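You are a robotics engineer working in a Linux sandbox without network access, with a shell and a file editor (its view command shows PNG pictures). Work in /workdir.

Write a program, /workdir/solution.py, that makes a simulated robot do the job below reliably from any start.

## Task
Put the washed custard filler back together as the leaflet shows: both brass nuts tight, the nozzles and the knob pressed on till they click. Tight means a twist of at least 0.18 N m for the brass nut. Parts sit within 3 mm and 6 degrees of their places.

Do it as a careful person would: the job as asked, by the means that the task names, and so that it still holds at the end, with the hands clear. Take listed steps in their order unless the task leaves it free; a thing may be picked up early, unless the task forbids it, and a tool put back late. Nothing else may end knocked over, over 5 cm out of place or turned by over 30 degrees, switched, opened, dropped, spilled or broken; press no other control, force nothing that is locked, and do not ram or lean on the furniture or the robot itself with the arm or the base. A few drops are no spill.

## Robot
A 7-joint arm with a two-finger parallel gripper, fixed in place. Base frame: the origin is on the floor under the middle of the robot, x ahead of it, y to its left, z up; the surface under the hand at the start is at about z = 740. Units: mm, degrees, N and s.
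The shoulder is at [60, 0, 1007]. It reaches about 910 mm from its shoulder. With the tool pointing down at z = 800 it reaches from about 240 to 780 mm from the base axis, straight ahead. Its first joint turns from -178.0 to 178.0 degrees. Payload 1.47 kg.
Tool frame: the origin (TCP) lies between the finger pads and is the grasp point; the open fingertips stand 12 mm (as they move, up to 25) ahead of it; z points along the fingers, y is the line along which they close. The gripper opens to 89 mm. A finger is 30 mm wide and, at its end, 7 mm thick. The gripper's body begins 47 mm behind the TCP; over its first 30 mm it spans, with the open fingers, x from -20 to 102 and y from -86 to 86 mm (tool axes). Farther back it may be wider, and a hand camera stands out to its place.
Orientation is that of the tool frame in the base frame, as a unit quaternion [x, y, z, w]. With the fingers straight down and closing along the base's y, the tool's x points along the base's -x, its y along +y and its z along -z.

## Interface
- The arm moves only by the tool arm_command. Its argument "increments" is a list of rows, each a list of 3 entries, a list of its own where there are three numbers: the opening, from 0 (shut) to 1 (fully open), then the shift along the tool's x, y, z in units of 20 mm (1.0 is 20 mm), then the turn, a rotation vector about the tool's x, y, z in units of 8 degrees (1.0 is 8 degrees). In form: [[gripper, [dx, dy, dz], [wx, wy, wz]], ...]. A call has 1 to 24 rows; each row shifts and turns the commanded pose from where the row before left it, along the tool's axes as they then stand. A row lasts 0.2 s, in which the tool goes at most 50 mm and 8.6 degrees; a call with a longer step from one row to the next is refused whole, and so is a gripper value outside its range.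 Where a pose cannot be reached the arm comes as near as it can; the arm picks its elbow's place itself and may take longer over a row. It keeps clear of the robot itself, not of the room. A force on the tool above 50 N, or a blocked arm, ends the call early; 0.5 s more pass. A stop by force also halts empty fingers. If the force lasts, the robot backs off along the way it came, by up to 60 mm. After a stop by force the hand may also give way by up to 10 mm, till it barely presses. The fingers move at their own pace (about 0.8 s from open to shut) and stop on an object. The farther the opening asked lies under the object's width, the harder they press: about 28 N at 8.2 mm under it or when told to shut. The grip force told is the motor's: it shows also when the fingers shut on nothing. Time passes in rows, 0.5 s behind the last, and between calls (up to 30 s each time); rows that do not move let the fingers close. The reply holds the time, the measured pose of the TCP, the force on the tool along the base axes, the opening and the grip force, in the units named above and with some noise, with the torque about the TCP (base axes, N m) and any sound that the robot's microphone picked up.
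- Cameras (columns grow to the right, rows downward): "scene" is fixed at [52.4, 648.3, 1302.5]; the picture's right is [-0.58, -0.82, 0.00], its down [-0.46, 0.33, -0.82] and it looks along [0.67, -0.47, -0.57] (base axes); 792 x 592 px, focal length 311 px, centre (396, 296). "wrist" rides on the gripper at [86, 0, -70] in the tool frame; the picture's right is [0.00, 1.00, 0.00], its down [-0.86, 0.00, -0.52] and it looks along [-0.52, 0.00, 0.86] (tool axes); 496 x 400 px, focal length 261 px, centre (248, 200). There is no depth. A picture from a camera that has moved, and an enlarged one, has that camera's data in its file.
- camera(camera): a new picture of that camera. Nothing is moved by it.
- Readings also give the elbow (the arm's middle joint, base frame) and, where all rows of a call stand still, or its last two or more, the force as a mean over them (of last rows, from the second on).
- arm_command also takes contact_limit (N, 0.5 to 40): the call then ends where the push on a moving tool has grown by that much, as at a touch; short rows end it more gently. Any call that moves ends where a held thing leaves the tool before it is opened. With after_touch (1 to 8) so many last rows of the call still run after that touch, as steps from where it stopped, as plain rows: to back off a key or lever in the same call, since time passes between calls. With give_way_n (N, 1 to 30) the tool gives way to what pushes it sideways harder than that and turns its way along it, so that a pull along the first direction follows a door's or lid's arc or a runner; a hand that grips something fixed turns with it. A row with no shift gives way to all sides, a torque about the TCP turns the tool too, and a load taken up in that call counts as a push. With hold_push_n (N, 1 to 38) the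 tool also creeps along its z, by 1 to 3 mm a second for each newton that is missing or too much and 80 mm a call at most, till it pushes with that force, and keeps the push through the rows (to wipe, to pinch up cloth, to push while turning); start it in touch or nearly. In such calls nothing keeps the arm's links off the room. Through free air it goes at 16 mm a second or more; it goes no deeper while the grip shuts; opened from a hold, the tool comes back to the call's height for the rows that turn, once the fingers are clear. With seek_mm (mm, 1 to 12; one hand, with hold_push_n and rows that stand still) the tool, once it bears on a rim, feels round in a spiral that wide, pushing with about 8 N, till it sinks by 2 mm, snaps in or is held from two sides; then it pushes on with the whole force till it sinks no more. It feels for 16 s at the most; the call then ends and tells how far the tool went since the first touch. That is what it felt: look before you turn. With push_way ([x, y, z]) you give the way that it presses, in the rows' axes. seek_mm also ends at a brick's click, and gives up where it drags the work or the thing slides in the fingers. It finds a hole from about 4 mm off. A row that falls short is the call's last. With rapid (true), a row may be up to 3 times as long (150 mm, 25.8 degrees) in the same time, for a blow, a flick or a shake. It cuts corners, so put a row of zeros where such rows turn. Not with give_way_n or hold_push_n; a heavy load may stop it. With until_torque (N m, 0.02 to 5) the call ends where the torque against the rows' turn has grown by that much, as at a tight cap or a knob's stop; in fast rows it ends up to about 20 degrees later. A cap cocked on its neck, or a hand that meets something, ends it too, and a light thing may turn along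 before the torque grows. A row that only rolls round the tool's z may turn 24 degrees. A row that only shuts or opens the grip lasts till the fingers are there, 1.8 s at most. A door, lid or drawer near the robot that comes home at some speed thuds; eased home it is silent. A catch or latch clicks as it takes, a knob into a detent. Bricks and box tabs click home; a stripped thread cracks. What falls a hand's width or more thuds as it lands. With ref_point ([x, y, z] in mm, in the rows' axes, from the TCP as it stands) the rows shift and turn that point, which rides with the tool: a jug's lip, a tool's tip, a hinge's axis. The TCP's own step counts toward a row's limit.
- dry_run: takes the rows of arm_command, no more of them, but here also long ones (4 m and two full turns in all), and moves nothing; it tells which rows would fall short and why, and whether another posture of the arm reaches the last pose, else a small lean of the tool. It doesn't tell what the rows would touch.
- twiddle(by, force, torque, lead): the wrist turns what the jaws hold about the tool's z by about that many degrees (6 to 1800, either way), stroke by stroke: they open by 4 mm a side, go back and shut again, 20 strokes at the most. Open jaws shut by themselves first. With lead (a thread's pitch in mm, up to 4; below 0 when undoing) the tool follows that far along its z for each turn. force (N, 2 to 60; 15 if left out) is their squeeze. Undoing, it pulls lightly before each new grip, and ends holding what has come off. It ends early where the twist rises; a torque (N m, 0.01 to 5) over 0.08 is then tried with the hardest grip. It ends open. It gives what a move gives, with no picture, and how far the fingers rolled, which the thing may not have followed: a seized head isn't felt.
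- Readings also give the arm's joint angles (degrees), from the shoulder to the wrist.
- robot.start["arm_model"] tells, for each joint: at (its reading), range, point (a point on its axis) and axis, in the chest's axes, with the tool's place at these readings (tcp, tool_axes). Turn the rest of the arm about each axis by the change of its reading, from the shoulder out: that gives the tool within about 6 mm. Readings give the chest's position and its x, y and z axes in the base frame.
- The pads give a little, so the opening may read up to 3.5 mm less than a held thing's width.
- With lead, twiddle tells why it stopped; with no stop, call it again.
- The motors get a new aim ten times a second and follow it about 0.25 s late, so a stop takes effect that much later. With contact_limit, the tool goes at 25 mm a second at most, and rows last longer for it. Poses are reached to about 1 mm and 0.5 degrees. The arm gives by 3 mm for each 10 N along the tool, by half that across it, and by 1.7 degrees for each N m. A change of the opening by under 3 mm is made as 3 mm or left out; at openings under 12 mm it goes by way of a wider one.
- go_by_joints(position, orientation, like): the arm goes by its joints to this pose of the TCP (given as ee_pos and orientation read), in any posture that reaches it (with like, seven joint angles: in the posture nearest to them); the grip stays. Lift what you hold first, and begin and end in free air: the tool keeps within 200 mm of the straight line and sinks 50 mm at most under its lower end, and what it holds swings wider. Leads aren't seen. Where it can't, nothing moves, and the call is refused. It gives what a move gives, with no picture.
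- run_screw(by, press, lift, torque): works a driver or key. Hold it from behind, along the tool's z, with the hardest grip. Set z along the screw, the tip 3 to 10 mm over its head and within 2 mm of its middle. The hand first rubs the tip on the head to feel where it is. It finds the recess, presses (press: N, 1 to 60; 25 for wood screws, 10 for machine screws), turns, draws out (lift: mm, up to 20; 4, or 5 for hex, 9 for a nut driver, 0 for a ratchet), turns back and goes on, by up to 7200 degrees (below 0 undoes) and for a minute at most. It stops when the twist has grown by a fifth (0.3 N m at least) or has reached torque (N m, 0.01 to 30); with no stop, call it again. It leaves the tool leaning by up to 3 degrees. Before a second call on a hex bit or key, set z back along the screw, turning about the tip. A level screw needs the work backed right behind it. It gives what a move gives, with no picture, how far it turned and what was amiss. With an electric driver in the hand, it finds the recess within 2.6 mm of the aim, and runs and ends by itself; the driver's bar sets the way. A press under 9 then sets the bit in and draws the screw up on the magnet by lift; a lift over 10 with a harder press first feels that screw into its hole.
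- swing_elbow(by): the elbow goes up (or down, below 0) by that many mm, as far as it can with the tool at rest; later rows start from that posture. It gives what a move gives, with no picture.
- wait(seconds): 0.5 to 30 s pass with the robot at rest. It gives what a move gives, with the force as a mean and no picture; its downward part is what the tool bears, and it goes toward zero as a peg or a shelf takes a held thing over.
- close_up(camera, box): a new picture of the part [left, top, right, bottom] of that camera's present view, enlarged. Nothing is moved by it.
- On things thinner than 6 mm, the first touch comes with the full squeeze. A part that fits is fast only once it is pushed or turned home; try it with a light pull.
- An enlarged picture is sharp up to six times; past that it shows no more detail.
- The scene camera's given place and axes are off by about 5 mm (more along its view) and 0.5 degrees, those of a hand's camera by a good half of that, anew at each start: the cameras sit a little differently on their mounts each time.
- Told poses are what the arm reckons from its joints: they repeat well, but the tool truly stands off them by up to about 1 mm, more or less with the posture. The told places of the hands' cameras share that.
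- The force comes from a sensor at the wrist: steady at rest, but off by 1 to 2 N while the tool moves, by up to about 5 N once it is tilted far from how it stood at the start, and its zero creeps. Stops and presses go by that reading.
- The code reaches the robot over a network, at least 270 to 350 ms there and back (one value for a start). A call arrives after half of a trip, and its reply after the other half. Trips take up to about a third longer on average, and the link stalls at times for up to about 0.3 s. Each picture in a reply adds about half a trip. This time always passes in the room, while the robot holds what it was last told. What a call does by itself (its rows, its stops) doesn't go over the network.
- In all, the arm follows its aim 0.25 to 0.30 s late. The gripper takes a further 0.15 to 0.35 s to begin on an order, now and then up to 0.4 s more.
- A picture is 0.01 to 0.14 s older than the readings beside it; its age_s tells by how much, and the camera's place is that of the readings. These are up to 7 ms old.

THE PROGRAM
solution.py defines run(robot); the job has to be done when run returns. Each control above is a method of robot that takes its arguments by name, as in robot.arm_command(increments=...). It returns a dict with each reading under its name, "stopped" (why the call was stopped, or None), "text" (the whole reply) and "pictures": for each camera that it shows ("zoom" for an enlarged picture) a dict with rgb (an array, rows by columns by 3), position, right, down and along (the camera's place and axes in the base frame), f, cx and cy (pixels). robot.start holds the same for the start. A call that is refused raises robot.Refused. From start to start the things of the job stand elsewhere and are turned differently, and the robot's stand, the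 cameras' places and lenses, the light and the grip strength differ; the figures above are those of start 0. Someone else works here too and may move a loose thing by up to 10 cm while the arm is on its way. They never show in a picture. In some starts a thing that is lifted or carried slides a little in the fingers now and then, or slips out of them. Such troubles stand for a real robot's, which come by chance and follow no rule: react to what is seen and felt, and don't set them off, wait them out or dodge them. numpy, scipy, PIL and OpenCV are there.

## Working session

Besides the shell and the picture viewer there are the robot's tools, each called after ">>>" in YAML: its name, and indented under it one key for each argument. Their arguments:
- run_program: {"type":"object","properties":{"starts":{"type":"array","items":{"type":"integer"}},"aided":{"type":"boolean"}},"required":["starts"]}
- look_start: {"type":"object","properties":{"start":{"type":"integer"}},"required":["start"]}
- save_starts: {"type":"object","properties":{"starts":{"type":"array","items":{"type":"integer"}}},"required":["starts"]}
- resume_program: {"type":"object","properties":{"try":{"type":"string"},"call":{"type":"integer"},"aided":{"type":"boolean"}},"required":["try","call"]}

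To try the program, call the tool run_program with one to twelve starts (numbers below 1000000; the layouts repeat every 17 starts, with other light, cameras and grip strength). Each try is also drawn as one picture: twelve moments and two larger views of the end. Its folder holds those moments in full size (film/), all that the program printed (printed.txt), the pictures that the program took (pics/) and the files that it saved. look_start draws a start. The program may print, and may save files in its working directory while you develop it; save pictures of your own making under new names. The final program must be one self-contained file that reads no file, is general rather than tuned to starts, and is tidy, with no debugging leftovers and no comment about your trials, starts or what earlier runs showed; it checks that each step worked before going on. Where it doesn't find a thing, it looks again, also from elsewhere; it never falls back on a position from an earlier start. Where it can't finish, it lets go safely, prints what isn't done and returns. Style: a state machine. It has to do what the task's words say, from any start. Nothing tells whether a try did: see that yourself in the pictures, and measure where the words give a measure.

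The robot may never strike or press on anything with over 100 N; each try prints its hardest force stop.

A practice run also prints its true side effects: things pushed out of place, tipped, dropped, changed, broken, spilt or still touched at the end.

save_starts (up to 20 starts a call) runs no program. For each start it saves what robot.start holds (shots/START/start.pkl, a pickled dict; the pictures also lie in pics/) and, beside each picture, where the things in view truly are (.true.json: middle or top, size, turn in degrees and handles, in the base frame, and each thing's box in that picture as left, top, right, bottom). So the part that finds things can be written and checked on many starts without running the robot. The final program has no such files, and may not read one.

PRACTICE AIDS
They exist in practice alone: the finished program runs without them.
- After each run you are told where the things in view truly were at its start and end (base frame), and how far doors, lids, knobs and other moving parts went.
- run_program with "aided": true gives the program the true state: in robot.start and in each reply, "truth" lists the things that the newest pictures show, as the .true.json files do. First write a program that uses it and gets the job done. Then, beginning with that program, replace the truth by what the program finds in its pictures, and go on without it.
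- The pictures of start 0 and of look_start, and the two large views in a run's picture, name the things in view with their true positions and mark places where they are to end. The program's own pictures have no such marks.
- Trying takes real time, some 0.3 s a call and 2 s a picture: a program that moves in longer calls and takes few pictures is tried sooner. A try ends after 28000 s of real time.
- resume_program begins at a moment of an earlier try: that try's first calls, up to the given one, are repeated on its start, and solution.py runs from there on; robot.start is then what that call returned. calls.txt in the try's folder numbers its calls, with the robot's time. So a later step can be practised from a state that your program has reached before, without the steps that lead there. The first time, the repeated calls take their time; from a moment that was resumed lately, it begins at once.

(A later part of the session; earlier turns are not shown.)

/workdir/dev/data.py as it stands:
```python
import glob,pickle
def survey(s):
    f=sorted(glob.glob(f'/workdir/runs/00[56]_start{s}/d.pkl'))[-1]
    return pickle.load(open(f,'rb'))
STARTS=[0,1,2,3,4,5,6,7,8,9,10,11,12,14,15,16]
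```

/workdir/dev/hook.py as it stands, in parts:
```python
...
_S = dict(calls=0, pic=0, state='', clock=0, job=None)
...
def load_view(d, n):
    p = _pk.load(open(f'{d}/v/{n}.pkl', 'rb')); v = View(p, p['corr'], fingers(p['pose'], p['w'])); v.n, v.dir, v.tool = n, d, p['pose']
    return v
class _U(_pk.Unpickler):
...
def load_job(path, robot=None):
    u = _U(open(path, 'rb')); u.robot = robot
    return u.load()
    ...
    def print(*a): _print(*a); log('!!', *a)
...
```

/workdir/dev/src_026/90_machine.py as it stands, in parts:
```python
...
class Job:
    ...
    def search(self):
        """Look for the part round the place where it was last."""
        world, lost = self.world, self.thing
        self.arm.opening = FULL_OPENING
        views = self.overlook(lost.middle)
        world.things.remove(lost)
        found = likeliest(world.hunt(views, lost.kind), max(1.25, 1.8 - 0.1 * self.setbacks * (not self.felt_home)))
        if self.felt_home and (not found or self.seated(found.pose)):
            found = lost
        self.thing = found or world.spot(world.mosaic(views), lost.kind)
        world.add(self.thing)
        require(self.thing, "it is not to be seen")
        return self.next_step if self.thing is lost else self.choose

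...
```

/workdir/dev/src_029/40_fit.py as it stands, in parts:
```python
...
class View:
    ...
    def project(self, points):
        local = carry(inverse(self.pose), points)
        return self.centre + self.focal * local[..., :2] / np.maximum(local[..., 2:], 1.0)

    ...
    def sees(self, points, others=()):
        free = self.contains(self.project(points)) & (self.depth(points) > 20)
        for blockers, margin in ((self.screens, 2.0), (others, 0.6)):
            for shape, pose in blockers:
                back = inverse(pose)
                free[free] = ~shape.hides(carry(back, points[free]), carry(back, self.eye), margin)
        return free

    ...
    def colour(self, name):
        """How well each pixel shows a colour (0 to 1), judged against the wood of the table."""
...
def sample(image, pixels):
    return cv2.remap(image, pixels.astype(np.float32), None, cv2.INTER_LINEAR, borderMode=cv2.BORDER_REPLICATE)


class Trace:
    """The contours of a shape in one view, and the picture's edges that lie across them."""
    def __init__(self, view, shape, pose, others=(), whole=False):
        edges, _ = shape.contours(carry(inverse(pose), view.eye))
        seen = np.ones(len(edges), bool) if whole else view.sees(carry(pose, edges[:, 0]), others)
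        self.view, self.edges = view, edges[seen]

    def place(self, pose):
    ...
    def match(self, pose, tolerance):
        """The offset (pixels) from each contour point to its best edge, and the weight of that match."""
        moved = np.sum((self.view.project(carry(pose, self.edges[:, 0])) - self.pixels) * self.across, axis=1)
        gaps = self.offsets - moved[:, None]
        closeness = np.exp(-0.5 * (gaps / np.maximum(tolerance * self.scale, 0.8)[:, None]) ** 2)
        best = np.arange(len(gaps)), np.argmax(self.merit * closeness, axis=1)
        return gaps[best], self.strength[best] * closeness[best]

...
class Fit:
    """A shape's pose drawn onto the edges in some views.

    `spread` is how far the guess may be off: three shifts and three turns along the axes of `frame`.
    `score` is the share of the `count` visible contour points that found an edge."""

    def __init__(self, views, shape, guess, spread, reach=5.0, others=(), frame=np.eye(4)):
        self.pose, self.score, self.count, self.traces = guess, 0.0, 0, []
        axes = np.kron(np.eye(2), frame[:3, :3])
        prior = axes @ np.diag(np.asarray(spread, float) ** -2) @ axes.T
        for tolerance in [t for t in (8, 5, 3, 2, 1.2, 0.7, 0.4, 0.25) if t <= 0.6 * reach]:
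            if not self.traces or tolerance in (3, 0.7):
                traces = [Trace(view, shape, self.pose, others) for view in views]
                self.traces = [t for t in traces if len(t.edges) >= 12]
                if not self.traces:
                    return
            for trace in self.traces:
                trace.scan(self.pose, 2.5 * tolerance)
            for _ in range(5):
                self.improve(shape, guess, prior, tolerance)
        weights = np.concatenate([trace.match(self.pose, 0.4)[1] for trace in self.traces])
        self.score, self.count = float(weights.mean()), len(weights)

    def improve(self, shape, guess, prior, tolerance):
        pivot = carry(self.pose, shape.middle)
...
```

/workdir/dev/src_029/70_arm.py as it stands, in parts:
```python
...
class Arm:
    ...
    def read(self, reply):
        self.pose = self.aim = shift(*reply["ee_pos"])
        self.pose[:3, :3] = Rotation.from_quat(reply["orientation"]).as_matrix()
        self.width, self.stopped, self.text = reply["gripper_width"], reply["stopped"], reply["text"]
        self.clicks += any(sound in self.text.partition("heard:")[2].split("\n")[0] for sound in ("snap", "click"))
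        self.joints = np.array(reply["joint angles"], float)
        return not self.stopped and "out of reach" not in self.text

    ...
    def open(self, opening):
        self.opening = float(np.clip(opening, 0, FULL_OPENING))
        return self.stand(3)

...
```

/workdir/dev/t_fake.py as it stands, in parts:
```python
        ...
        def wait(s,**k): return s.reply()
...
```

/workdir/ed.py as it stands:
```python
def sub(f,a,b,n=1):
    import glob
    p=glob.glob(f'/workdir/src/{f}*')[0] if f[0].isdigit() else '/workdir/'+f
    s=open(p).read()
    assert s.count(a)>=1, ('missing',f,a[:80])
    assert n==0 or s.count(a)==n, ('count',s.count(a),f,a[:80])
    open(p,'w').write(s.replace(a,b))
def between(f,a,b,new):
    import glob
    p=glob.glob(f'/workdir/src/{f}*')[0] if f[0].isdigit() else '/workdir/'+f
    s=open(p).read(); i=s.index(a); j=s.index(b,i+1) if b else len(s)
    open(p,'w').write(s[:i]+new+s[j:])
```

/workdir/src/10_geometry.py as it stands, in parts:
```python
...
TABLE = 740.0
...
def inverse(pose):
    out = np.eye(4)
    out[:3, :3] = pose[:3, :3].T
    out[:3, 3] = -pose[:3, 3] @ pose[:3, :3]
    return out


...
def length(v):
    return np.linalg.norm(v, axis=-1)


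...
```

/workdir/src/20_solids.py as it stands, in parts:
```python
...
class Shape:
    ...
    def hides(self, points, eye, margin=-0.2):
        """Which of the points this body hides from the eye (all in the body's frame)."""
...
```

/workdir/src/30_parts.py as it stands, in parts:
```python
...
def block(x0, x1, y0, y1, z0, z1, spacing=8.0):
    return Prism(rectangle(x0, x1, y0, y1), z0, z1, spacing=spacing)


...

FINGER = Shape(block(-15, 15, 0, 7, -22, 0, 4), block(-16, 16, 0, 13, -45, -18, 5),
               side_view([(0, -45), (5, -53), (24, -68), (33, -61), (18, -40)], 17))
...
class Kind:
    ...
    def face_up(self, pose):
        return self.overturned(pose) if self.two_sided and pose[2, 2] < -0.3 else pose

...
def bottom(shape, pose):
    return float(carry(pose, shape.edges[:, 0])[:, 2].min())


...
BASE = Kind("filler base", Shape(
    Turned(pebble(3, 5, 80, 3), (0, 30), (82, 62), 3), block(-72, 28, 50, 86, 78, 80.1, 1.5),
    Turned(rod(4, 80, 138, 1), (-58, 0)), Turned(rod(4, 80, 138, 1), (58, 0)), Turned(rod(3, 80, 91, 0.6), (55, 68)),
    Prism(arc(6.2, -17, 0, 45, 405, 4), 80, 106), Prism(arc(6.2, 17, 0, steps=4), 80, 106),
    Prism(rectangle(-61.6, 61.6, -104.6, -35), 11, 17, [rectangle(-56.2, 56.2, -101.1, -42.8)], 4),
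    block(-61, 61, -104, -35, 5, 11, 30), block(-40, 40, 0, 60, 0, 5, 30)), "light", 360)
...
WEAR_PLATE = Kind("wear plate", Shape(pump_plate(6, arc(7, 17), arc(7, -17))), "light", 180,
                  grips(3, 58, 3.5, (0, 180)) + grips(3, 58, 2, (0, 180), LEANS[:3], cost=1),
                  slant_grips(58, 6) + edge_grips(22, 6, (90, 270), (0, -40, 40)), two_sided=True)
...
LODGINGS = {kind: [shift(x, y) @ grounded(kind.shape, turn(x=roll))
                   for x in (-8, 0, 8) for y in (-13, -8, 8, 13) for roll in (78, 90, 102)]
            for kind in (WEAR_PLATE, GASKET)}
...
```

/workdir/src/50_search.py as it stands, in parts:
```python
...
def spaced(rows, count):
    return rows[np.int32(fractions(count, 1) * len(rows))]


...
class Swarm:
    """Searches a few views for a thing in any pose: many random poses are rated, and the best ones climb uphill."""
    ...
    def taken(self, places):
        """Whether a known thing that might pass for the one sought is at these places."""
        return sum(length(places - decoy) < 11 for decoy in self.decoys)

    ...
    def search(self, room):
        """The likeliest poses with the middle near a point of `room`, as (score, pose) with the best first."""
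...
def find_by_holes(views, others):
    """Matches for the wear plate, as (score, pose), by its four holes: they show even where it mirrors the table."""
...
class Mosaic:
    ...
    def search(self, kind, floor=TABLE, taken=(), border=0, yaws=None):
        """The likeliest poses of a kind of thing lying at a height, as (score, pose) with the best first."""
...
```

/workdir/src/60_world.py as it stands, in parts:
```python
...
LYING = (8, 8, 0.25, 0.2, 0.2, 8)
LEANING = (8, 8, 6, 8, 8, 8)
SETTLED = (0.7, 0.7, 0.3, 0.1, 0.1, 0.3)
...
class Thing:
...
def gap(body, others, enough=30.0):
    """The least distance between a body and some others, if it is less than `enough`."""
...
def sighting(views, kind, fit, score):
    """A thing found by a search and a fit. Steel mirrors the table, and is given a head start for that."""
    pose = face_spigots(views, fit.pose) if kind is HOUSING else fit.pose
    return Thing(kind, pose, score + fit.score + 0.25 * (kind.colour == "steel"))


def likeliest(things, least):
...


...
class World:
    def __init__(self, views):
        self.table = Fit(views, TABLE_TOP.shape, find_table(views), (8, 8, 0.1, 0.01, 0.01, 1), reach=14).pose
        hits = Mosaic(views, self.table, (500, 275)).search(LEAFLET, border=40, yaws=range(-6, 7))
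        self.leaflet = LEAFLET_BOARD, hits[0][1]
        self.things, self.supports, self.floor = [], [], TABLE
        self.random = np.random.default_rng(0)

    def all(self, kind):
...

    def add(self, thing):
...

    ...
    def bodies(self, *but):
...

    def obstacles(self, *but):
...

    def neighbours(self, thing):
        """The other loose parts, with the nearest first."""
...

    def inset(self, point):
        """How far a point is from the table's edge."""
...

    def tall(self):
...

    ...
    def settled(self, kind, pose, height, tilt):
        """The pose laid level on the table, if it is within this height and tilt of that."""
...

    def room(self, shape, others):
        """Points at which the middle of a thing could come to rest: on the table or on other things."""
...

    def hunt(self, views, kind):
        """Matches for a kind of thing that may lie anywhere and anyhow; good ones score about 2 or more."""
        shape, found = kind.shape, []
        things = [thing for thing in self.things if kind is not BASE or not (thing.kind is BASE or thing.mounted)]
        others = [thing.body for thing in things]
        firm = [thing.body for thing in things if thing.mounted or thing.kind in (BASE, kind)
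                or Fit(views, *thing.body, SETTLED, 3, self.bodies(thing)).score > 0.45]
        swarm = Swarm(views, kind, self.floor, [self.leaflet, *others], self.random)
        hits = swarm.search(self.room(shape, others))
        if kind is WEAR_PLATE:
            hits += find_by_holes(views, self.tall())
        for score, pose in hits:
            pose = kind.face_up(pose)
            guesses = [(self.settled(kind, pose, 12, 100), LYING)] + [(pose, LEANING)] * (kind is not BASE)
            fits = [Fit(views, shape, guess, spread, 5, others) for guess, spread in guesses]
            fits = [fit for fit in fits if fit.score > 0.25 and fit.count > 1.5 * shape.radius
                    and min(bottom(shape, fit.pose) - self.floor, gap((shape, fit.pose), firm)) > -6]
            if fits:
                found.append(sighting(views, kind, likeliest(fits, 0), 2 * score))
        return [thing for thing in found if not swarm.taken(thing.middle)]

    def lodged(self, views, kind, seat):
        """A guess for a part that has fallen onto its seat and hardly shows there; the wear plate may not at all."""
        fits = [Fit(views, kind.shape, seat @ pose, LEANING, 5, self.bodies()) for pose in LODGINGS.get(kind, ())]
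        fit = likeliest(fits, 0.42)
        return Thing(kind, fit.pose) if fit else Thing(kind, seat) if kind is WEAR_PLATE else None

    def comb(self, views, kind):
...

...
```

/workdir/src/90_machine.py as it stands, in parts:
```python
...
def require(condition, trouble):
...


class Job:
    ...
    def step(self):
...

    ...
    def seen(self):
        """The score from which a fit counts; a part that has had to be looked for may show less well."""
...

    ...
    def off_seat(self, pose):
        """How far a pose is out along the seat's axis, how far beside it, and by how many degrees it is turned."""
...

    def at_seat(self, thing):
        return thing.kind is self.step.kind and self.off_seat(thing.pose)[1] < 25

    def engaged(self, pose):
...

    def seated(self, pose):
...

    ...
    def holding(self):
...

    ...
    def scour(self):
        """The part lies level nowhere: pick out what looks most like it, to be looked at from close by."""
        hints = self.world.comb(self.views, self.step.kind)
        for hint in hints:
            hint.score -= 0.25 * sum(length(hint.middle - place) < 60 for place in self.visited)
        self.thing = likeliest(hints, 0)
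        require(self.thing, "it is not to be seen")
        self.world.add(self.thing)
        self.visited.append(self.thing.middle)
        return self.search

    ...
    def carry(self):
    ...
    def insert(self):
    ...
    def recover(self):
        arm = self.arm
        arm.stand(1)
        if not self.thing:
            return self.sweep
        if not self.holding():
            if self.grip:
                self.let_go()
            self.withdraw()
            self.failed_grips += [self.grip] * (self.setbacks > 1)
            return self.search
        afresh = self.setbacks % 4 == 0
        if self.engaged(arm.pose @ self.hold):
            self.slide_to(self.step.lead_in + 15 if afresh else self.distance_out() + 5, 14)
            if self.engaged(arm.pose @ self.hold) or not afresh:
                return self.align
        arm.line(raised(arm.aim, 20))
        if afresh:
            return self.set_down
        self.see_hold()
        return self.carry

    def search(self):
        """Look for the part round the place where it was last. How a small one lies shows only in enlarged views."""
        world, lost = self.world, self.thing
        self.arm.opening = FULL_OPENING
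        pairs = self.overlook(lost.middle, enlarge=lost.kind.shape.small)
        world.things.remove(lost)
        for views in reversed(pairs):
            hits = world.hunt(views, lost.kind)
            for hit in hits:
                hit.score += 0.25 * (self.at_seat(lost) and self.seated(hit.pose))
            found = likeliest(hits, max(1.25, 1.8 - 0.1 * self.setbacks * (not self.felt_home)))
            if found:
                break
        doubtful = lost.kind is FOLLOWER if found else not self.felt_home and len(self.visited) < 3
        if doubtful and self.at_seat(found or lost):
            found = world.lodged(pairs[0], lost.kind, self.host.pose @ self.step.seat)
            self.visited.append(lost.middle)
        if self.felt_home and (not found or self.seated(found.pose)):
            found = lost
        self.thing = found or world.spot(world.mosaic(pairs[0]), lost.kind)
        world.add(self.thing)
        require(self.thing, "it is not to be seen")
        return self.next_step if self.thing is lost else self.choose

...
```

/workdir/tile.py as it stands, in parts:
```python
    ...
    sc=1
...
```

```bash
cd /workdir && export OMP_NUM_THREADS=1 && cat > dev/t_feat2.py <<'EOF'
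__name__='x'; exec(open('/workdir/dev/env.py').read()); _S['state']='sweep'
import os,re
num=lambda f:int(os.path.basename(f).split('_')[0])
MAN={('030_start140',10):(368,305,774),('030_start140',9):(575,240,758),('030_start149',10):(298,375,772),('030_start146',4):(366,352,842),('030_start141',2):(367,390,847),('029_start92',2):(504,337,849),('029_start95',6):(335,377,879),('030_start145',11):(403,276,772),('030_start147',12):(563,394,788),('029_start96',8):(319,423,753),('029_start94',13):(465,353,950)}
pid=os.fork(); k=int(pid==0); out=[]
for e in pickle.load(open(f'/workdir/dev/hits{k}.pkl','rb')):
    d,f=e['d'],e['f']; job=load_job(f); lost=job.thing; kind=lost.kind; W=job.world; shape=kind.shape; n=15-len(job.steps)
    W.things.remove(lost); others=W.bodies()
    truth=MAN.get((os.path.basename(d),n))
    if truth is None:
        for g in sorted([g for s in ('lift','drag','align') for g in glob.glob(f'{d}/s/*_{s}.pkl') if num(g)>num(f)],key=num)[:6]:
            j=load_job(g)
            if j.thing.kind is kind and all(length(j.thing.middle-t.middle)>10 for t in W.all(kind)) and (j.hold is None or 'lift' in g or j.engaged(j.thing.pose)): truth=j.thing.middle; break
    views=[load_view(d,i) for i in e['pair']]
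    firm=[t.body for t in W.things if t.mounted or t.kind in (BASE,kind) or Fit(views,*t.body,SETTLED,3,W.bodies(t)).score>0.45]
    H=[]
    for score,pose in e['hits']:
        pose=kind.face_up(pose)
        for gi,(guess,spread) in enumerate([(W.settled(kind,pose,12,100),LYING),(pose,LEANING)]):
            fit=Fit(views,shape,guess,spread,5,others)
            if fit.score<0.25: continue
            m=carry(fit.pose,shape.middle); col=[]; per=[]; whole=0
            for v in views:
                whole+=len(Trace(v,shape,fit.pose,whole=True).edges)
                pts=spaced(shape.skin,150); pts=pts[~shape.hides(pts,carry(inverse(fit.pose),v.eye),0.6)]; P=carry(fit.pose,pts); P=P[v.sees(P,others)]
                col+=list(sample(v.colour(kind.colour),v.project(P)[None])[0]) if len(P) else []
            per=[float(t.match(fit.pose,0.4)[1].mean()) for t in fit.traces]
            H.append(dict(sw=score,fit=fit.score,count=fit.count,vis=fit.count/whole,per=per,col=float(np.mean(col)) if col else 0,gi=gi,
              pen=min(bottom(shape,fit.pose)-W.floor,gap((shape,fit.pose),firm)),air=min(bottom(shape,fit.pose)-W.floor,gap((shape,fit.pose),others+W.supports)),
              leaf=gap((shape,fit.pose),[W.leaflet]),dist=length((m-lost.middle)[:2]),inset=W.inset(m),m=m,err=length(m-np.array(truth)) if truth is not None else -1,
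              seat=bool(job.at_seat(lost) and job.seated(fit.pose))))
    out.append(dict(run=os.path.basename(d),n=n,kind=kind.name,colour=kind.colour,radius=shape.radius,pair=e['pair'],truth=truth,H=H,lost=lost.middle))
pickle.dump(out,open(f'/workdir/dev/feat{k}.pkl','wb'))
if pid==0: os._exit(0)
os.wait()
EOF
while pgrep -f t_feat.py >/dev/null; do sleep 5; done; cat /tmp/feat.txt; timeout 500 python3 dev/t_feat2.py
```

```text
176
Still running in the background as job /tmp/bash_jobs.1000/a5c97eb6012d (pid 27486).
```

```bash
cd /workdir && cat /tmp/bash_jobs.1000/a5c97eb6012d/std*; cat > /tmp/an.py <<'EOF'
import pickle,numpy as np
np.set_printoptions(precision=2,suppress=True,linewidth=200)
E=pickle.load(open('dev/feat0.pkl','rb'))+pickle.load(open('dev/feat1.pkl','rb'))
def old(e,h): return 2*h['sw']+h['fit']+0.25*(e['colour']=='steel') if h['pen']>-6 and h['count']>1.5*e['radius'] else -1
def show(e,h,f): return f"{f(e,h):.2f} sw{h['sw']:.2f} fit{h['fit']:.2f}/{min(h['per']):.2f}x{len(h['per'])} vis{h['vis']:.2f} col{h['col']:.2f} pen{h['pen']:.0f} air{h['air']:.0f} leaf{h['leaf']:.0f} d{h['dist']:.0f} in{h['inset']:.0f}" if h else '-'
if __name__=='__main__':
  for e in sorted(E,key=lambda e:e['kind']):
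    T=[h for h in e['H'] if 0<=h['err']<10]; F=[h for h in e['H'] if h['err']>0.8*e['radius'] or h['err']<0]
    t=max(T,key=lambda h:old(e,h),default=None); f=max(F,key=lambda h:old(e,h),default=None)
    if (t and old(e,t)<1.75) or (f and old(e,f)>1.5):
        print(e['run'][1:3],e['run'][9:],e['n'],e['kind'][-6:],e['pair'][0],'?' if e['truth'] is None else '','T',show(e,t,old) if t and old(e,t)<1.75 else ('ok' if t else '-'),'| F',show(e,f,old) if f and old(e,f)>1.5 else '')
EOF
python3 /tmp/an.py
```

```text
176
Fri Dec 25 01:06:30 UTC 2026
27 30 9 ss nut 348  T ok | F 1.56 sw0.62 fit0.32/0.17x2 vis1.00 col0.31 pen3 air3 leaf30 d2 in217
27 72 9 ss nut 322  T ok | F 1.50 sw0.44 fit0.63/0.60x2 vis0.86 col0.54 pen-1 air-1 leaf30 d116 in224
27 74 9 ss nut 393  T ok | F 1.81 sw0.73 fit0.35/0.28x2 vis0.90 col0.29 pen10 air10 leaf30 d2 in135
28 74 8 ss nut 242  T ok | F 1.84 sw0.73 fit0.38/0.25x2 vis0.82 col0.38 pen7 air7 leaf30 d8 in62
29 89 9 ss nut 752 ? T - | F 1.69 sw0.49 fit0.70/0.61x2 vis0.76 col0.81 pen-0 air-0 leaf30 d116 in223
29 96 8 ss nut 408  T 1.57 sw0.47 fit0.62/0.58x2 vis0.56 col0.94 pen-4 air-4 leaf30 d44 in228 | F 1.99 sw0.58 fit0.82/0.80x2 vis0.59 col0.89 pen-1 air-1 leaf30 d81 in187
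29 96 8 ss nut 407  T - | F 1.56 sw0.43 fit0.70/0.68x2 vis0.60 col0.87 pen-0 air-0 leaf30 d81 in186
30 145 9 ss nut 419  T ok | F 1.61 sw0.61 fit0.39/0.11x2 vis0.71 col0.78 pen-4 air-4 leaf30 d6 in217
30 145 9 ss nut 418  T ok | F 1.64 sw0.48 fit0.67/0.61x2 vis0.76 col0.83 pen-1 air-1 leaf30 d114 in225
30 147 9 ss nut 522  T ok | F 1.60 sw0.62 fit0.35/0.22x2 vis0.99 col0.55 pen3 air3 leaf30 d5 in218
27 30 8 ss nut 307  T ok | F 1.74 sw0.70 fit0.34/0.22x2 vis1.01 col0.17 pen9 air9 leaf30 d86 in179
27 30 8 ss nut 306  T ok | F 2.03 sw0.83 fit0.36/0.33x2 vis1.01 col0.31 pen16 air16 leaf30 d87 in177
27 68 9 ss nut 377  T ok | F 1.83 sw0.77 fit0.29/0.17x2 vis1.01 col0.35 pen13 air13 leaf30 d33 in71
27 74 8 ss nut 352  T ok | F 1.88 sw0.75 fit0.37/0.31x2 vis0.83 col0.19 pen12 air12 leaf30 d4 in132
27 83 9 ss nut 430 ? T - | F 2.13 sw0.73 fit0.68/0.61x2 vis0.82 col0.85 pen-0 air-0 leaf30 d47 in204
27 83 9 ss nut 429 ? T - | F 1.77 sw0.52 fit0.74/0.70x2 vis0.82 col0.84 pen-2 air-2 leaf30 d47 in205
29 89 8 ss nut 711  T ok | F 2.09 sw0.85 fit0.40/0.35x2 vis0.86 col0.47 pen11 air11 leaf30 d65 in197
29 96 9 ss nut 440 ? T - | F 1.87 sw0.67 fit0.54/0.47x2 vis1.15 col0.88 pen0 air0 leaf30 d55 in228
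29 99 9 ss nut 358  T ok | F 1.69 sw0.69 fit0.31/0.13x2 vis0.95 col0.57 pen8 air8 leaf30 d97 in248
30 140 9 ss nut 409  T - | F 1.62 sw0.46 fit0.71/0.67x2 vis0.73 col0.74 pen-1 air-1 leaf30 d118 in223
30 145 8 ss nut 379  T ok | F 1.61 sw0.63 fit0.36/0.18x2 vis0.98 col0.46 pen4 air4 leaf30 d2 in225
30 147 8 ss nut 482  T ok | F 2.01 sw0.59 fit0.83/0.78x2 vis0.33 col0.87 pen-1 air-1 leaf30 d83 in186
30 147 8 ss nut 481  T ok | F 1.59 sw0.43 fit0.73/0.69x2 vis0.62 col0.87 pen-0 air-0 leaf30 d83 in186
27 76 0 e knob 68 ? T - | F 2.72 sw0.94 fit0.83/0.81x2 vis1.00 col0.96 pen-1 air-1 leaf30 d2 in113
27 76 0 e knob 67 ? T - | F 2.71 sw0.96 fit0.79/0.67x2 vis1.00 col0.62 pen-2 air-2 leaf30 d2 in113
29 94 0 e knob 72  T ok | F 1.99 sw0.61 fit0.77/0.60x2 vis0.19 col0.90 pen-3 air-3 leaf30 d25 in264
30 141 0 e knob 68  T - | F 2.76 sw1.04 fit0.68/0.61x2 vis1.00 col0.98 pen-0 air-0 leaf30 d68 in231
30 141 0 e knob 67  T - | F 2.62 sw0.99 fit0.65/0.64x2 vis1.00 col0.70 pen-0 air-0 leaf30 d68 in231
27 74 0 e knob 60 ? T - | F 3.09 sw1.10 fit0.88/0.88x2 vis1.00 col1.00 pen-0 air-0 leaf30 d92 in28
27 74 0 e knob 59 ? T - | F 3.06 sw1.09 fit0.89/0.88x2 vis1.00 col0.92 pen0 air0 leaf30 d92 in28
27 75 0 e knob 68 ? T - | F 2.62 sw0.95 fit0.73/0.58x2 vis1.00 col0.91 pen-0 air-0 leaf30 d0 in256
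27 75 0 e knob 67 ? T - | F 2.51 sw1.00 fit0.51/0.50x2 vis1.00 col0.97 pen-5 air-5 leaf30 d1 in256
29 92 1 p tray 173  T - | F 2.45 sw0.89 fit0.66/0.61x2 vis0.97 col0.42 pen-0 air-0 leaf30 d58 in51
30 140 1 p tray 127  T 1.53 sw0.51 fit0.51/0.49x2 vis0.89 col0.58 pen-3 air-3 leaf30 d2 in153 | F 
27 68 10 nozzle 419  T - | F 2.12 sw0.75 fit0.62/0.57x2 vis0.95 col0.96 pen0 air0 leaf30 d18 in91
27 68 10 nozzle 418  T 1.43 sw0.44 fit0.55/0.50x2 vis0.84 col0.94 pen-4 air-4 leaf30 d100 in44 | F 1.92 sw0.66 fit0.61/0.60x2 vis0.91 col0.97 pen0 air0 leaf30 d18 in91
29 94 11 nozzle 528  T 1.67 sw0.51 fit0.66/0.66x2 vis0.99 col0.83 pen2 air2 leaf30 d5 in138 | F 
29 94 11 nozzle 527  T 1.11 sw0.41 fit0.29/0.29x2 vis1.00 col0.61 pen4 air4 leaf30 d7 in139 | F 
29 96 10 nozzle 498  T 1.54 sw0.50 fit0.54/0.54x2 vis0.97 col0.82 pen4 air4 leaf30 d3 in128 | F 
30 140 10 nozzle 584  T 1.21 sw0.41 fit0.39/0.29x2 vis1.03 col0.73 pen-2 air-2 leaf30 d17 in129 | F 
30 145 11 nozzle 628  T - | F 2.19 sw0.76 fit0.66/0.65x2 vis0.99 col0.79 pen1 air1 leaf30 d1 in83
30 145 11 nozzle 627  T - | F 1.91 sw0.66 fit0.59/0.52x2 vis1.07 col0.77 pen1 air1 leaf30 d1 in82
30 149 10 nozzle 454  T 1.66 sw0.52 fit0.63/0.62x2 vis1.00 col0.80 pen2 air2 leaf30 d3 in129 | F 
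30 149 10 nozzle 453  T 1.37 sw0.37 fit0.63/0.61x2 vis0.94 col0.86 pen2 air2 leaf30 d3 in129 | F 
27 64 11 nozzle 392  T 1.17 sw0.38 fit0.41/0.22x2 vis1.04 col0.75 pen-1 air-1 leaf30 d22 in128 | F 
27 64 11 nozzle 391  T 1.38 sw0.37 fit0.65/0.63x2 vis1.00 col0.92 pen2 air2 leaf30 d20 in126 | F 
29 96 11 nozzle 535  T 1.39 sw0.40 fit0.58/0.58x2 vis0.97 col0.75 pen2 air2 leaf30 d1 in128 | F 
29 86 13  plate 545  T 1.63 sw0.58 fit0.47/0.39x2 vis0.69 col0.88 pen-0 air-0 leaf30 d5 in202 | F 1.58 sw0.53 fit0.52/0.39x2 vis1.00 col0.83 pen0 air0 leaf30 d2 in205
29 94 13  plate 638  T 1.71 sw0.54 fit0.62/0.61x2 vis0.84 col0.64 pen-0 air-0 leaf30 d15 in235 | F 1.73 sw0.54 fit0.64/0.64x2 vis1.01 col0.84 pen1 air1 leaf30 d2 in223
30 145 14 er lid 885  T 1.58 sw0.46 fit0.67/0.63x2 vis1.00 col0.44 pen-1 air-1 leaf30 d1 in223 | F 
27 83 14 er lid 601  T 1.67 sw0.49 fit0.69/0.68x2 vis0.99 col0.53 pen-1 air-1 leaf30 d1 in206 | F 
27 79 4  rotor 189 ? T - | F 2.57 sw0.94 fit0.69/0.63x2 vis0.90 col0.44 pen0 air0 leaf30 d0 in270
27 79 4  rotor 188 ? T - | F 2.39 sw0.87 fit0.64/0.58x2 vis0.88 col0.65 pen-1 air-1 leaf30 d1 in269
28 91 4  rotor 251  T ok | F 1.56 sw0.63 fit0.29/0.27x2 vis0.94 col0.32 pen5 air5 leaf30 d5 in61
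28 91 4  rotor 250  T ok | F 1.52 sw0.61 fit0.30/0.15x2 vis1.00 col0.45 pen4 air4 leaf30 d6 in61
29 86 3  rotor 226  T 1.53 sw0.48 fit0.56/0.54x2 vis0.89 col0.96 pen0 air0 leaf30 d1 in205 | F 
29 94 3  rotor 203  T ok | F 1.62 sw0.65 fit0.32/0.18x2 vis0.94 col0.42 pen12 air12 leaf30 d54 in172
29 94 3  rotor 202  T ok | F 1.82 sw0.74 fit0.34/0.26x2 vis1.00 col0.56 pen12 air12 leaf30 d53 in174
29 95 3  rotor 171  T 1.50 sw0.53 fit0.45/0.37x2 vis0.99 col0.35 pen-1 air-1 leaf30 d83 in118 | F 
29 95 3  rotor 170  T 1.69 sw0.53 fit0.63/0.57x2 vis0.92 col0.76 pen-1 air-1 leaf30 d84 in117 | F 
29 96 3  rotor 142  T 1.55 sw0.52 fit0.52/0.51x2 vis0.92 col0.99 pen-0 air-0 leaf30 d2 in214 | F 
29 97 3  rotor 183  T 1.73 sw0.56 fit0.60/0.58x2 vis0.88 col0.99 pen0 air0 leaf30 d1 in223 | F 
30 142 4  rotor 221  T ok | F 1.62 sw0.60 fit0.41/0.23x2 vis1.00 col0.88 pen-4 air-10 leaf30 d146 in76
30 147 4  rotor 211  T ok | F 1.56 sw0.40 fit0.77/0.63x2 vis0.10 col0.96 pen-3 air-3 leaf30 d35 in215
30 147 4  rotor 210  T 1.50 sw0.48 fit0.53/0.53x2 vis0.74 col1.00 pen-1 air-1 leaf30 d1 in215 | F 
27 64 3  rotor 135  T ok | F 1.78 sw0.60 fit0.58/0.55x2 vis0.59 col0.58 pen-6 air-6 leaf30 d129 in39
27 76 4  rotor 420  T ok | F 1.67 sw0.65 fit0.37/0.24x2 vis1.01 col0.49 pen8 air8 leaf30 d2 in132
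27 79 3  rotor 160 ? T - | F 2.58 sw0.98 fit0.63/0.58x2 vis0.97 col0.63 pen1 air1 leaf30 d62 in270
27 79 3  rotor 159 ? T - | F 2.34 sw0.85 fit0.63/0.57x2 vis0.97 col0.85 pen0 air0 leaf30 d62 in270
29 89 4  rotor 275 ? T - | F 1.51 sw0.40 fit0.71/0.61x2 vis0.71 col0.98 pen-3 air-3 leaf-19 d195 in190
29 96 4  rotor 180  T ok | F 1.58 sw0.51 fit0.56/0.47x2 vis0.94 col0.32 pen11 air11 leaf30 d77 in86
29 97 4  rotor 226 ? T - | F 1.75 sw0.57 fit0.61/0.60x2 vis0.95 col0.87 pen1 air1 leaf30 d21 in226
29 97 4  rotor 225 ? T - | F 1.59 sw0.54 fit0.52/0.50x2 vis0.96 col0.95 pen1 air1 leaf30 d21 in226
29 99 4  rotor 170  T 1.10 sw0.21 fit0.69/0.67x2 vis0.26 col0.45 pen0 air0 leaf30 d91 in61 | F 
30 146 4  rotor 206  T 1.58 sw0.49 fit0.61/0.59x2 vis0.97 col0.97 pen1 air1 leaf30 d27 in213 | F 
30 146 4  rotor 205  T 1.28 sw0.40 fit0.48/0.45x2 vis0.97 col0.97 pen-0 air-0 leaf30 d28 in213 | F 
30 147 3  rotor 169  T 1.67 sw0.56 fit0.55/0.55x2 vis0.85 col1.00 pen0 air0 leaf30 d1 in214 | F 
30 149 7  cover 294  T 1.51 sw0.47 fit0.57/0.54x2 vis0.74 col0.52 pen-4 air-4 leaf30 d2 in214 | F 
27 75 7  cover 474 ? T - | F 1.81 sw0.63 fit0.55/0.53x2 vis1.01 col0.87 pen-2 air-2 leaf-4 d130 in199
29 96 6 gasket 272  T 1.42 sw0.47 fit0.48/0.47x2 vis0.66 col0.87 pen0 air0 leaf30 d91 in210 | F 
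30 145 6 gasket 319  T 1.54 sw0.41 fit0.73/0.72x2 vis0.77 col0.55 pen-1 air-1 leaf30 d2 in222 | F 
30 147 6 gasket 333  T 1.65 sw0.59 fit0.46/0.44x2 vis0.99 col0.98 pen-0 air-0 leaf30 d67 in240 | F 
28 87 6 gasket 283  T 1.39 sw0.45 fit0.50/0.30x2 vis0.98 col0.83 pen2 air2 leaf6 d112 in264 | F 
29 86 6 gasket 306  T ok | F 1.52 sw0.35 fit0.82/0.74x2 vis1.05 col0.00 pen22 air22 leaf30 d208 in18
29 99 6 gasket 262  T 1.60 sw0.44 fit0.73/0.72x2 vis0.89 col0.55 pen-0 air-0 leaf30 d2 in196 | F 
29 95 5 ousing 331  T 1.43 sw0.46 fit0.52/0.50x2 vis0.99 col0.64 pen-1 air-1 leaf30 d41 in233 | F 
27 68 5 ousing 195  T 1.20 sw0.35 fit0.50/0.33x2 vis1.53 col0.53 pen-4 air-4 leaf30 d32 in263 | F 
30 147 5 ousing 252  T 1.41 sw0.43 fit0.56/0.54x2 vis0.87 col0.39 pen-1 air-1 leaf30 d1 in209 | F 
27 75 2  plate 251  T 1.42 sw0.40 fit0.61/0.61x2 vis0.96 col0.57 pen-0 air-0 leaf30 d1 in188 | F 1.74 sw0.58 fit0.59/0.42x2 vis0.85 col0.78 pen6 air-10 leaf30 d219 in116
28 85 2  plate 185 ? T - | F 1.82 sw0.61 fit0.61/0.50x2 vis1.00 col0.00 pen-0 air-0 leaf13 d18 in232
30 141 2  plate 203  T - | F 1.70 sw0.42 fit0.86/0.86x1 vis0.41 col0.90 pen-0 air-10 leaf30 d284 in130
28 30 2  plate 487  T ok | F 1.66 sw0.45 fit0.76/0.63x2 vis0.98 col0.50 pen-0 air-0 leaf-7 d26 in182
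29 94 2  plate 174  T 1.45 sw0.39 fit0.66/0.65x2 vis0.83 col0.87 pen-0 air-0 leaf30 d2 in222 | F 
```

```bash
cd /workdir && cat > /tmp/an2.py <<'EOF'
import sys; sys.path.insert(0,'/tmp')
from an import *
def ramp(v,a,b): return np.clip((v-a)/(b-a),0,1)
def new(e,h):
    if h['air']>8 and h['leaf']>5: return -1
    return old(e,h)+0.35*ramp(h['dist'],150,50)
for e in sorted(E,key=lambda e:e['kind']):
    T=[h for h in e['H'] if 0<=h['err']<10]; F=[h for h in e['H'] if h['err']>0.8*e['radius']+12]
    t=max(T,key=lambda h:new(e,h),default=None); f=max(F,key=lambda h:new(e,h),default=None)
    if (t and new(e,t)<1.75) or (f and 1.55<new(e,f)<2.3):
        print(e['run'][1:3],e['run'][9:],e['n'],e['kind'][-6:],e['pair'][0],'T',show(e,t,new) if t and new(e,t)<1.75 else (round(new(e,t),2) if t else '-'),'| F',show(e,f,new) if f and new(e,f)>1.55 else '')
print('no true hit:')
from collections import defaultdict
D=defaultdict(list)
for e in E: D[e['run'],e['n']].append(e)
for k,es in D.items():
    if es[0]['truth'] is not None and not any(0<=h['err']<10 for e in es for h in e['H']): print(k,es[0]['kind'],es[0]['pair'],(np.array(es[0]['truth'])-es[0]['lost']).round())
EOF
python3 /tmp/an2.py
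```

```text
27 72 9 ss nut 322 T 2.27 | F 1.62 sw0.44 fit0.63/0.60x2 vis0.86 col0.54 pen-1 air-1 leaf30 d116 in224
29 96 8 ss nut 408 T 1.92 | F 2.23 sw0.58 fit0.82/0.80x2 vis0.59 col0.89 pen-1 air-1 leaf30 d81 in187
29 96 8 ss nut 407 T - | F 1.80 sw0.43 fit0.70/0.68x2 vis0.60 col0.87 pen-0 air-0 leaf30 d81 in186
30 142 9 ss nut 451 T 2.36 | F 1.55 sw0.47 fit0.51/0.40x2 vis0.91 col0.57 pen-3 air-3 leaf30 d117 in179
30 145 9 ss nut 418 T 2.44 | F 1.76 sw0.48 fit0.67/0.61x2 vis0.76 col0.83 pen-1 air-1 leaf30 d114 in225
27 74 8 ss nut 352 T 3.06 | F 1.97 sw0.55 fit0.73/0.71x2 vis0.33 col1.00 pen-1 air-1 leaf30 d107 in39
30 140 9 ss nut 409 T - | F 1.74 sw0.46 fit0.71/0.67x2 vis0.73 col0.74 pen-1 air-1 leaf30 d118 in223
30 147 8 ss nut 482 T 2.77 | F 2.24 sw0.59 fit0.83/0.78x2 vis0.33 col0.87 pen-1 air-1 leaf30 d83 in186
30 147 8 ss nut 481 T 2.41 | F 1.82 sw0.43 fit0.73/0.69x2 vis0.62 col0.87 pen-0 air-0 leaf30 d83 in186
27 68 10 nozzle 418 T 1.60 sw0.44 fit0.55/0.50x2 vis0.84 col0.94 pen-4 air-4 leaf30 d100 in44 | F 2.27 sw0.66 fit0.61/0.60x2 vis0.91 col0.97 pen0 air0 leaf30 d18 in91
28 93 11 nozzle 468 T 2.58 | F 1.56 sw0.44 fit0.34/0.26x2 vis0.61 col0.96 pen-3 air-3 leaf30 d39 in121
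29 94 11 nozzle 527 T 1.46 sw0.41 fit0.29/0.29x2 vis1.00 col0.61 pen4 air4 leaf30 d7 in139 | F 
30 140 10 nozzle 584 T 1.56 sw0.41 fit0.39/0.29x2 vis1.03 col0.73 pen-2 air-2 leaf30 d17 in129 | F 
30 145 11 nozzle 627 T - | F 2.26 sw0.66 fit0.59/0.52x2 vis1.07 col0.77 pen1 air1 leaf30 d1 in82
30 149 10 nozzle 453 T 1.72 sw0.37 fit0.63/0.61x2 vis0.94 col0.86 pen2 air2 leaf30 d3 in129 | F 
27 64 11 nozzle 392 T 1.52 sw0.38 fit0.41/0.22x2 vis1.04 col0.75 pen-1 air-1 leaf30 d22 in128 | F 1.58 sw0.38 fit0.65/0.57x2 vis0.20 col0.51 pen-3 air-3 leaf30 d101 in171
27 64 11 nozzle 391 T 1.73 sw0.37 fit0.65/0.63x2 vis1.00 col0.92 pen2 air2 leaf30 d20 in126 | F 
27 73 10 nozzle 382 T 2.3 | F 1.67 sw0.47 fit0.39/0.39x2 vis0.47 col0.87 pen-3 air-3 leaf30 d51 in134
29 96 11 nozzle 535 T 1.74 sw0.40 fit0.58/0.58x2 vis0.97 col0.75 pen2 air2 leaf30 d1 in128 | F 
30 147 11 nozzle 580 T 2.55 | F 1.55 sw0.38 fit0.45/0.44x2 vis0.33 col0.16 pen-5 air-5 leaf30 d48 in165
29 86 13  plate 545 T 1.98 | F 1.93 sw0.53 fit0.52/0.39x2 vis1.00 col0.83 pen0 air0 leaf30 d2 in205
29 94 13  plate 638 T 2.06 | F 2.08 sw0.54 fit0.64/0.64x2 vis1.01 col0.84 pen1 air1 leaf30 d2 in223
29 95 3  rotor 171 T 1.73 sw0.53 fit0.45/0.37x2 vis0.99 col0.35 pen-1 air-1 leaf30 d83 in118 | F 
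30 142 4  rotor 221 T 2.93 | F 1.63 sw0.60 fit0.41/0.23x2 vis1.00 col0.88 pen-4 air-10 leaf30 d146 in76
30 145 4  rotor 227 T - | F 1.72 sw0.31 fit0.75/0.73x2 vis0.54 col0.94 pen-1 air-1 leaf30 d37 in223
30 147 4  rotor 211 T 2.47 | F 1.91 sw0.40 fit0.77/0.63x2 vis0.10 col0.96 pen-3 air-3 leaf30 d35 in215
27 64 3  rotor 135 T 2.48 | F 1.85 sw0.60 fit0.58/0.55x2 vis0.59 col0.58 pen-6 air-6 leaf30 d129 in39
29 99 4  rotor 170 T 1.31 sw0.21 fit0.69/0.67x2 vis0.26 col0.45 pen0 air0 leaf30 d91 in61 | F 
30 142 3  rotor 141 T - | F 1.64 sw0.39 fit0.51/0.20x2 vis0.84 col0.93 pen2 air2 leaf30 d40 in198
30 146 4  rotor 206 T 1.93 | F 1.68 sw0.39 fit0.59/0.44x2 vis0.22 col0.81 pen-4 air-4 leaf30 d59 in174
30 146 4  rotor 205 T 1.63 sw0.40 fit0.48/0.45x2 vis0.97 col0.97 pen-0 air-0 leaf30 d28 in213 | F 
29 96 6 gasket 272 T 1.63 sw0.47 fit0.48/0.47x2 vis0.66 col0.87 pen0 air0 leaf30 d91 in210 | F 
28 87 6 gasket 283 T 1.52 sw0.45 fit0.50/0.30x2 vis0.98 col0.83 pen2 air2 leaf6 d112 in264 | F 
27 68 5 ousing 195 T 1.55 sw0.35 fit0.50/0.33x2 vis1.53 col0.53 pen-4 air-4 leaf30 d32 in263 | F 
27 75 2  plate 251 T 1.77 | F 1.74 sw0.58 fit0.59/0.42x2 vis0.85 col0.78 pen6 air-10 leaf30 d219 in116
30 141 2  plate 203 T - | F 1.70 sw0.42 fit0.86/0.86x1 vis0.41 col0.90 pen-0 air-10 leaf30 d284 in130
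28 30 2  plate 487 T 2.49 | F 1.75 sw0.41 fit0.59/0.53x2 vis1.00 col0.75 pen7 air7 leaf5 d16 in187
no true hit:
('027_start73', 7) pump cover (291, 294) [  67.   71. -146.]
('027_start73', 12) hopper (483, 486) [ -33. -195. -128.]
('029_start89', 5) pump housing (592, 595) [ -0.   1. -68.]
('029_start92', 1) drip tray (173, 176) [-44. -30. -37.]
('029_start94', 6) pump gasket (345, 348) [-61.  79. -90.]
('030_start141', 0) dose knob (68, 72) [  96.   44. -109.]
('030_start141', 2) wear plate (203, 206) [-39.  24. -53.]
('030_start142', 6) pump gasket (313, 316) [  1.   2. -19.]
('030_start145', 4) lobe rotor (227, 231) [ -49. -185. -114.]
('030_start145', 11) filling nozzle (628, 632) [-96. 170.  24.]
('030_start146', 2) wear plate (146, 149) [ -0.  -1. -74.]
('029_start86', 12) hopper (481, 484) [  69. -165. -129.]
('029_start92', 2) wear plate (239, 242) [  3.   9. -42.]
('029_start95', 6) pump gasket (441, 444) [  1.   1. -10.]
('030_start140', 9) brass nut (410, 414) [  66.  -55. -131.]
('030_start142', 3) lobe rotor (141, 145) [-217.  106. -139.]
('030_start145', 3) lobe rotor (140, 144) [-338.   73. -140.]
```

```bash
cd /workdir && export OMP_NUM_THREADS=1 && cp -r src dev/src_030 && cat > /tmp/e.py <<'EOF'
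from ed import *
sub('30','block(-16, 16, 0, 13, -45, -18, 5)','block(-16, 16, 0, 13, -45, -12, 5)')
sub('30','for x in (-8, 0, 8) for y in (-13, -8, 8, 13) for roll in (78, 90, 102)]','for x in range(-48, 49, 8) for y in (-13, -8, 8, 13) for roll in (78, 90, 102)]')
sub('40','''        self.view, self.edges = view, edges[seen]
''','''        self.view, self.edges, self.visible = view, edges[seen], seen.sum() / max(len(seen), 1)
''')
sub('40','''    `score` is the share of the `count` visible contour points that found an edge."""''','''    `visible` is the share of the contour points that is in view, `score` the share of those that found an edge."""''')
sub('40','''        self.pose, self.score, self.count, self.traces = guess, 0.0, 0, []
''','''        self.pose, self.score, self.count, self.visible, self.traces = guess, 0.0, 0, 0.0, []
''')
sub('40','''        self.score, self.count = float(weights.mean()), len(weights)
''','''        self.score, self.count = float(weights.mean()), len(weights)
        self.visible = sum(trace.visible for trace in self.traces) / len(views)
''')
between('60','    def hunt(self','    def lodged(self','''    def may_rest(self, body, firm):
        """Whether a body is borne by something, and is sunk neither into the table nor into one of the `firm` bodies."""
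        height = bottom(*body) - self.floor
        return min(height, gap(body, firm)) > -6 and min(height, gap(body, self.obstacles() + self.supports)) < 8

    def hunt(self, views, kind):
        """Matches for a kind of thing that may lie anywhere and anyhow; good ones score about 2 or more."""
        shape, found = kind.shape, []
        things = [thing for thing in self.things if kind is not BASE or not (thing.kind is BASE or thing.mounted)]
        others = [thing.body for thing in things]
        firm = [thing.body for thing in things if thing.mounted or thing.kind is BASE
                or Fit(views, *thing.body, SETTLED, 3, self.bodies(thing)).score > 0.45]
        swarm = Swarm(views, kind, self.floor, [self.leaflet, *others], self.random)
        hits = swarm.search(self.room(shape, others))
        if kind is WEAR_PLATE:
            hits += find_by_holes(views, self.tall())
        for score, pose in hits:
            pose = kind.face_up(pose)
            guesses = [(self.settled(kind, pose, 12, 100), LYING)] + [(pose, LEANING)] * (kind is not BASE)
            fits = [Fit(views, shape, guess, spread, 5, others) for guess, spread in guesses]
            fit = likeliest([fit for fit in fits if fit.visible > 0.36 and self.may_rest((shape, fit.pose), firm)], 0.25)
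            if fit:
                found.append(sighting(views, kind, fit, 2 * score + 0.35 * self.expected(kind, fit.pose)))
        return [thing for thing in found if not swarm.taken(thing.middle)]

    def expected(self, kind, pose):
        """How near (0 to 1) a pose is to where the hand last lost such a part."""
        return ramp(length((pose - self.losses[kind])[:2, 3]), 150, 50) if kind in self.losses else 0.0

    def refresh(self, views, but):
        """Look anew for the loose parts that are no longer where these views should show them."""
        for thing in self.neighbours(but):
            fit = Fit(views, *thing.body, LEANING, 5, self.bodies(thing))
            if fit.visible > 0.4 and fit.score < 0.3:
                self.things.remove(thing)
                self.add(likeliest(self.hunt(views, thing.kind), 1.7) or thing)

''')
sub('60','''        self.things, self.supports, self.floor = [], [], TABLE
''','''        self.things, self.supports, self.losses, self.floor = [], [], {}, TABLE
''')
sub('90','''        hints = self.world.comb(self.views, self.step.kind)
''','''        kind, losses = self.step.kind, self.world.losses
        hints = self.world.comb(self.views, kind) + ([Thing(kind, losses[kind], 1.9)] if kind in losses else [])
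''')
sub('90','''        """The part lies level nowhere: pick out what looks most like it, to be looked at from close by."""''','''        """The part shows nowhere: pick out where it was lost or what looks most like it, for a look from close by."""''')
sub('90','''        if not self.holding():
            if self.grip:
''','''        if not self.holding():
            if self.hold is not None:
                self.world.losses[self.thing.kind] = arm.pose @ self.hold
            if self.grip:
''')
sub('90','''            hits = world.hunt(views, lost.kind)
            for hit in hits:
                hit.score += 0.25 * (self.at_seat(lost) and self.seated(hit.pose))
            found = likeliest(hits, max(1.25, 1.8 - 0.1 * self.setbacks * (not self.felt_home)))
''','''            found = likeliest(world.hunt(views, lost.kind), max(1.25, 1.8 - 0.1 * self.setbacks * (not self.felt_home)))
''')
sub('90','''self.off_seat(thing.pose)[1] < 25''','''self.off_seat(thing.pose)[1] < 60''')
sub('90','''        require(self.thing, "it is not to be seen")
        return self.next_step if''','''        require(self.thing, "it is not to be seen")
        world.refresh(pairs[0], self.thing)
        return self.next_step if''')
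EOF
PYTHONPATH=. python3 /tmp/e.py; grep -n "fit.count" src/*.py; cat dev/t_fake.py | head -60
```

```text
src/90_machine.py:56:        """The score from which a fit counts; a part that has had to be looked for may show less well."""
src/90_machine.py:165:                other.pose = fit.pose if fit.score > 0.5 and fit.count > 2 * other.kind.shape.radius else other.pose
src/90_machine.py:171:        if fit.count > thing.kind.shape.radius or not self.setbacks:
src/90_machine.py:206:            in_view = fit.count > 0.8 * host.kind.shape.radius
"""Logic test: kinematic fake robot, oracle vision, random troubles.  t_fake.py LAYOUT SEED TROUBLE"""
exec(open('/workdir/dev/env.py').read())
import traceback
cv2.setNumThreads(1)
def trial(L,seed,trouble,verbose=False):
    rng=np.random.default_rng(seed); W=world_of(L); TW=world_of(L); true=TW.things
    S=dict(held=None,hold=None,calls=0,pics=0,notes=[],state='')
    class R:
        class Refused(Exception): pass
        start=pickle.load(open(f'/workdir/shots/{L}/start.pkl','rb'))
        def reply(s,stop=None,text=''):
            S['calls']+=1
            return dict(ee_pos=s.pose[:3,3].tolist(),orientation=Rotation.from_matrix(s.pose[:3,:3]).as_quat().tolist(),gripper_width=s.w,stopped=stop,text=text,contact_force=[0,0,0],**{'joint angles':[0]*6+[-s.roll]})
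        def drop(s):
            t=S['held']; S['held']=None; tumble(t,t.middle,40)
        def arm_command(s,increments,contact_limit=None,hold_push_n=None,**k):
            assert 1<=len(increments)<=24
            for g,d,w in increments:
                assert 0<=g<=1 and length(np.array(d))*20<=50 and (length(np.array(w))*8<=8.6 or (abs(w[0])+abs(w[1])+length(np.array(d))<1e-9 and abs(w[2])*8<=24)),(g,d,w)
                new=s.pose@shift(*np.array(d)*20)@turn(*np.array(w)*8)
                if S['held'] is not None and contact_limit and job.engaged(new@S['hold']) and job.off_seat(new@S['hold'])[0]<min(job.step.firm,job.off_seat(s.pose@S['hold'])[0]):
                    ax=(job.host.pose@job.seat)[:3,2]; s.pose=shift(*ax*(job.step.firm-job.off_seat(new@S['hold'])[0]))@new; S['held'].pose=s.pose@S['hold']
                    return s.reply('touch')
                s.pose=new; s.roll+=wrap(to_polar(new)[5]-s.roll)
                if abs(s.roll)>178: note('roll %.0f'%s.roll)
                if stretch(new)>645: note('stretch')
                want=g*FULL_OPENING
                if S['held'] is not None:
                    S['held'].pose=s.pose@S['hold']
                    if want>s.w: S['held']=None; s.w=want
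                    elif S['state'] in('lift','carry') and rng.random()<trouble*0.02:
                        note('DROP'); s.drop(); s.w=0; return s.reply('the held thing left the tool')
                elif want<1 and s.w>1 and job.grip and S['state']!='press_down':
                    t=min(TW.all(job.thing.kind),key=lambda t:length(t.middle-job.thing.middle))
                    if length(t.middle-job.thing.middle)<5: S['held']=t; S['hold']=job.grip.hold.copy(); s.w=job.grip.width-0.5
                    else: s.w=0
                else: s.w=want
                if job.thing and S['state']!='press_down':
                    me=S['held'] or min(TW.all(job.thing.kind),key=lambda t:length(t.middle-job.thing.middle))
                    c=clearance(s.pose,s.w,TW.obstacles(me),3,(me.kind.shape,S['hold']) if S['held'] is not None and S['state'] in('carry','find_base') else None)
                    if c<-0.5: note('bump %.0f'%c)
            text=''
            if hold_push_n and hold_push_n>=10 and job.step.kind in(KNOB,NOZZLE):
                text='heard: snap\n'
                if S['held'] is not None: s.pose=job.tool_for(0); S['held'].pose=s.pose@S['hold']
            return s.reply(None,text)
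        def twiddle(s,**k):
            t=min(TW.all(NUT),key=lambda t:length(t.middle-s.pose[:3,3])); t.pose=job.host.pose@job.seat
            return s.reply(*['the twist at the wrist rose to the torque asked for']*2)
        def wait(s,**k): return s.reply()
        def dry_run(s,increments):
            assert 1<=len(increments)<=24
            return dict(text='would fall short' if rng.random()<0.03 else '')
        def go_by_joints(s,position,orientation,like):
            s.pose=shift(*position); s.pose[:3,:3]=Rotation.from_quat(orientation).as_matrix(); s.roll=-like[6]
            if S['held'] is not None: S['held'].pose=s.pose@S['hold']
            return s.reply()
    def note(m):
        m=f"{job.step.kind.name[-6:]}/{S['state']}:{m}"
        if not S['notes'] or S['notes'][-1].split(' ')[:-1]!=m.split(' ')[:-1] or ' ' not in m: S['notes'].append(m)
```

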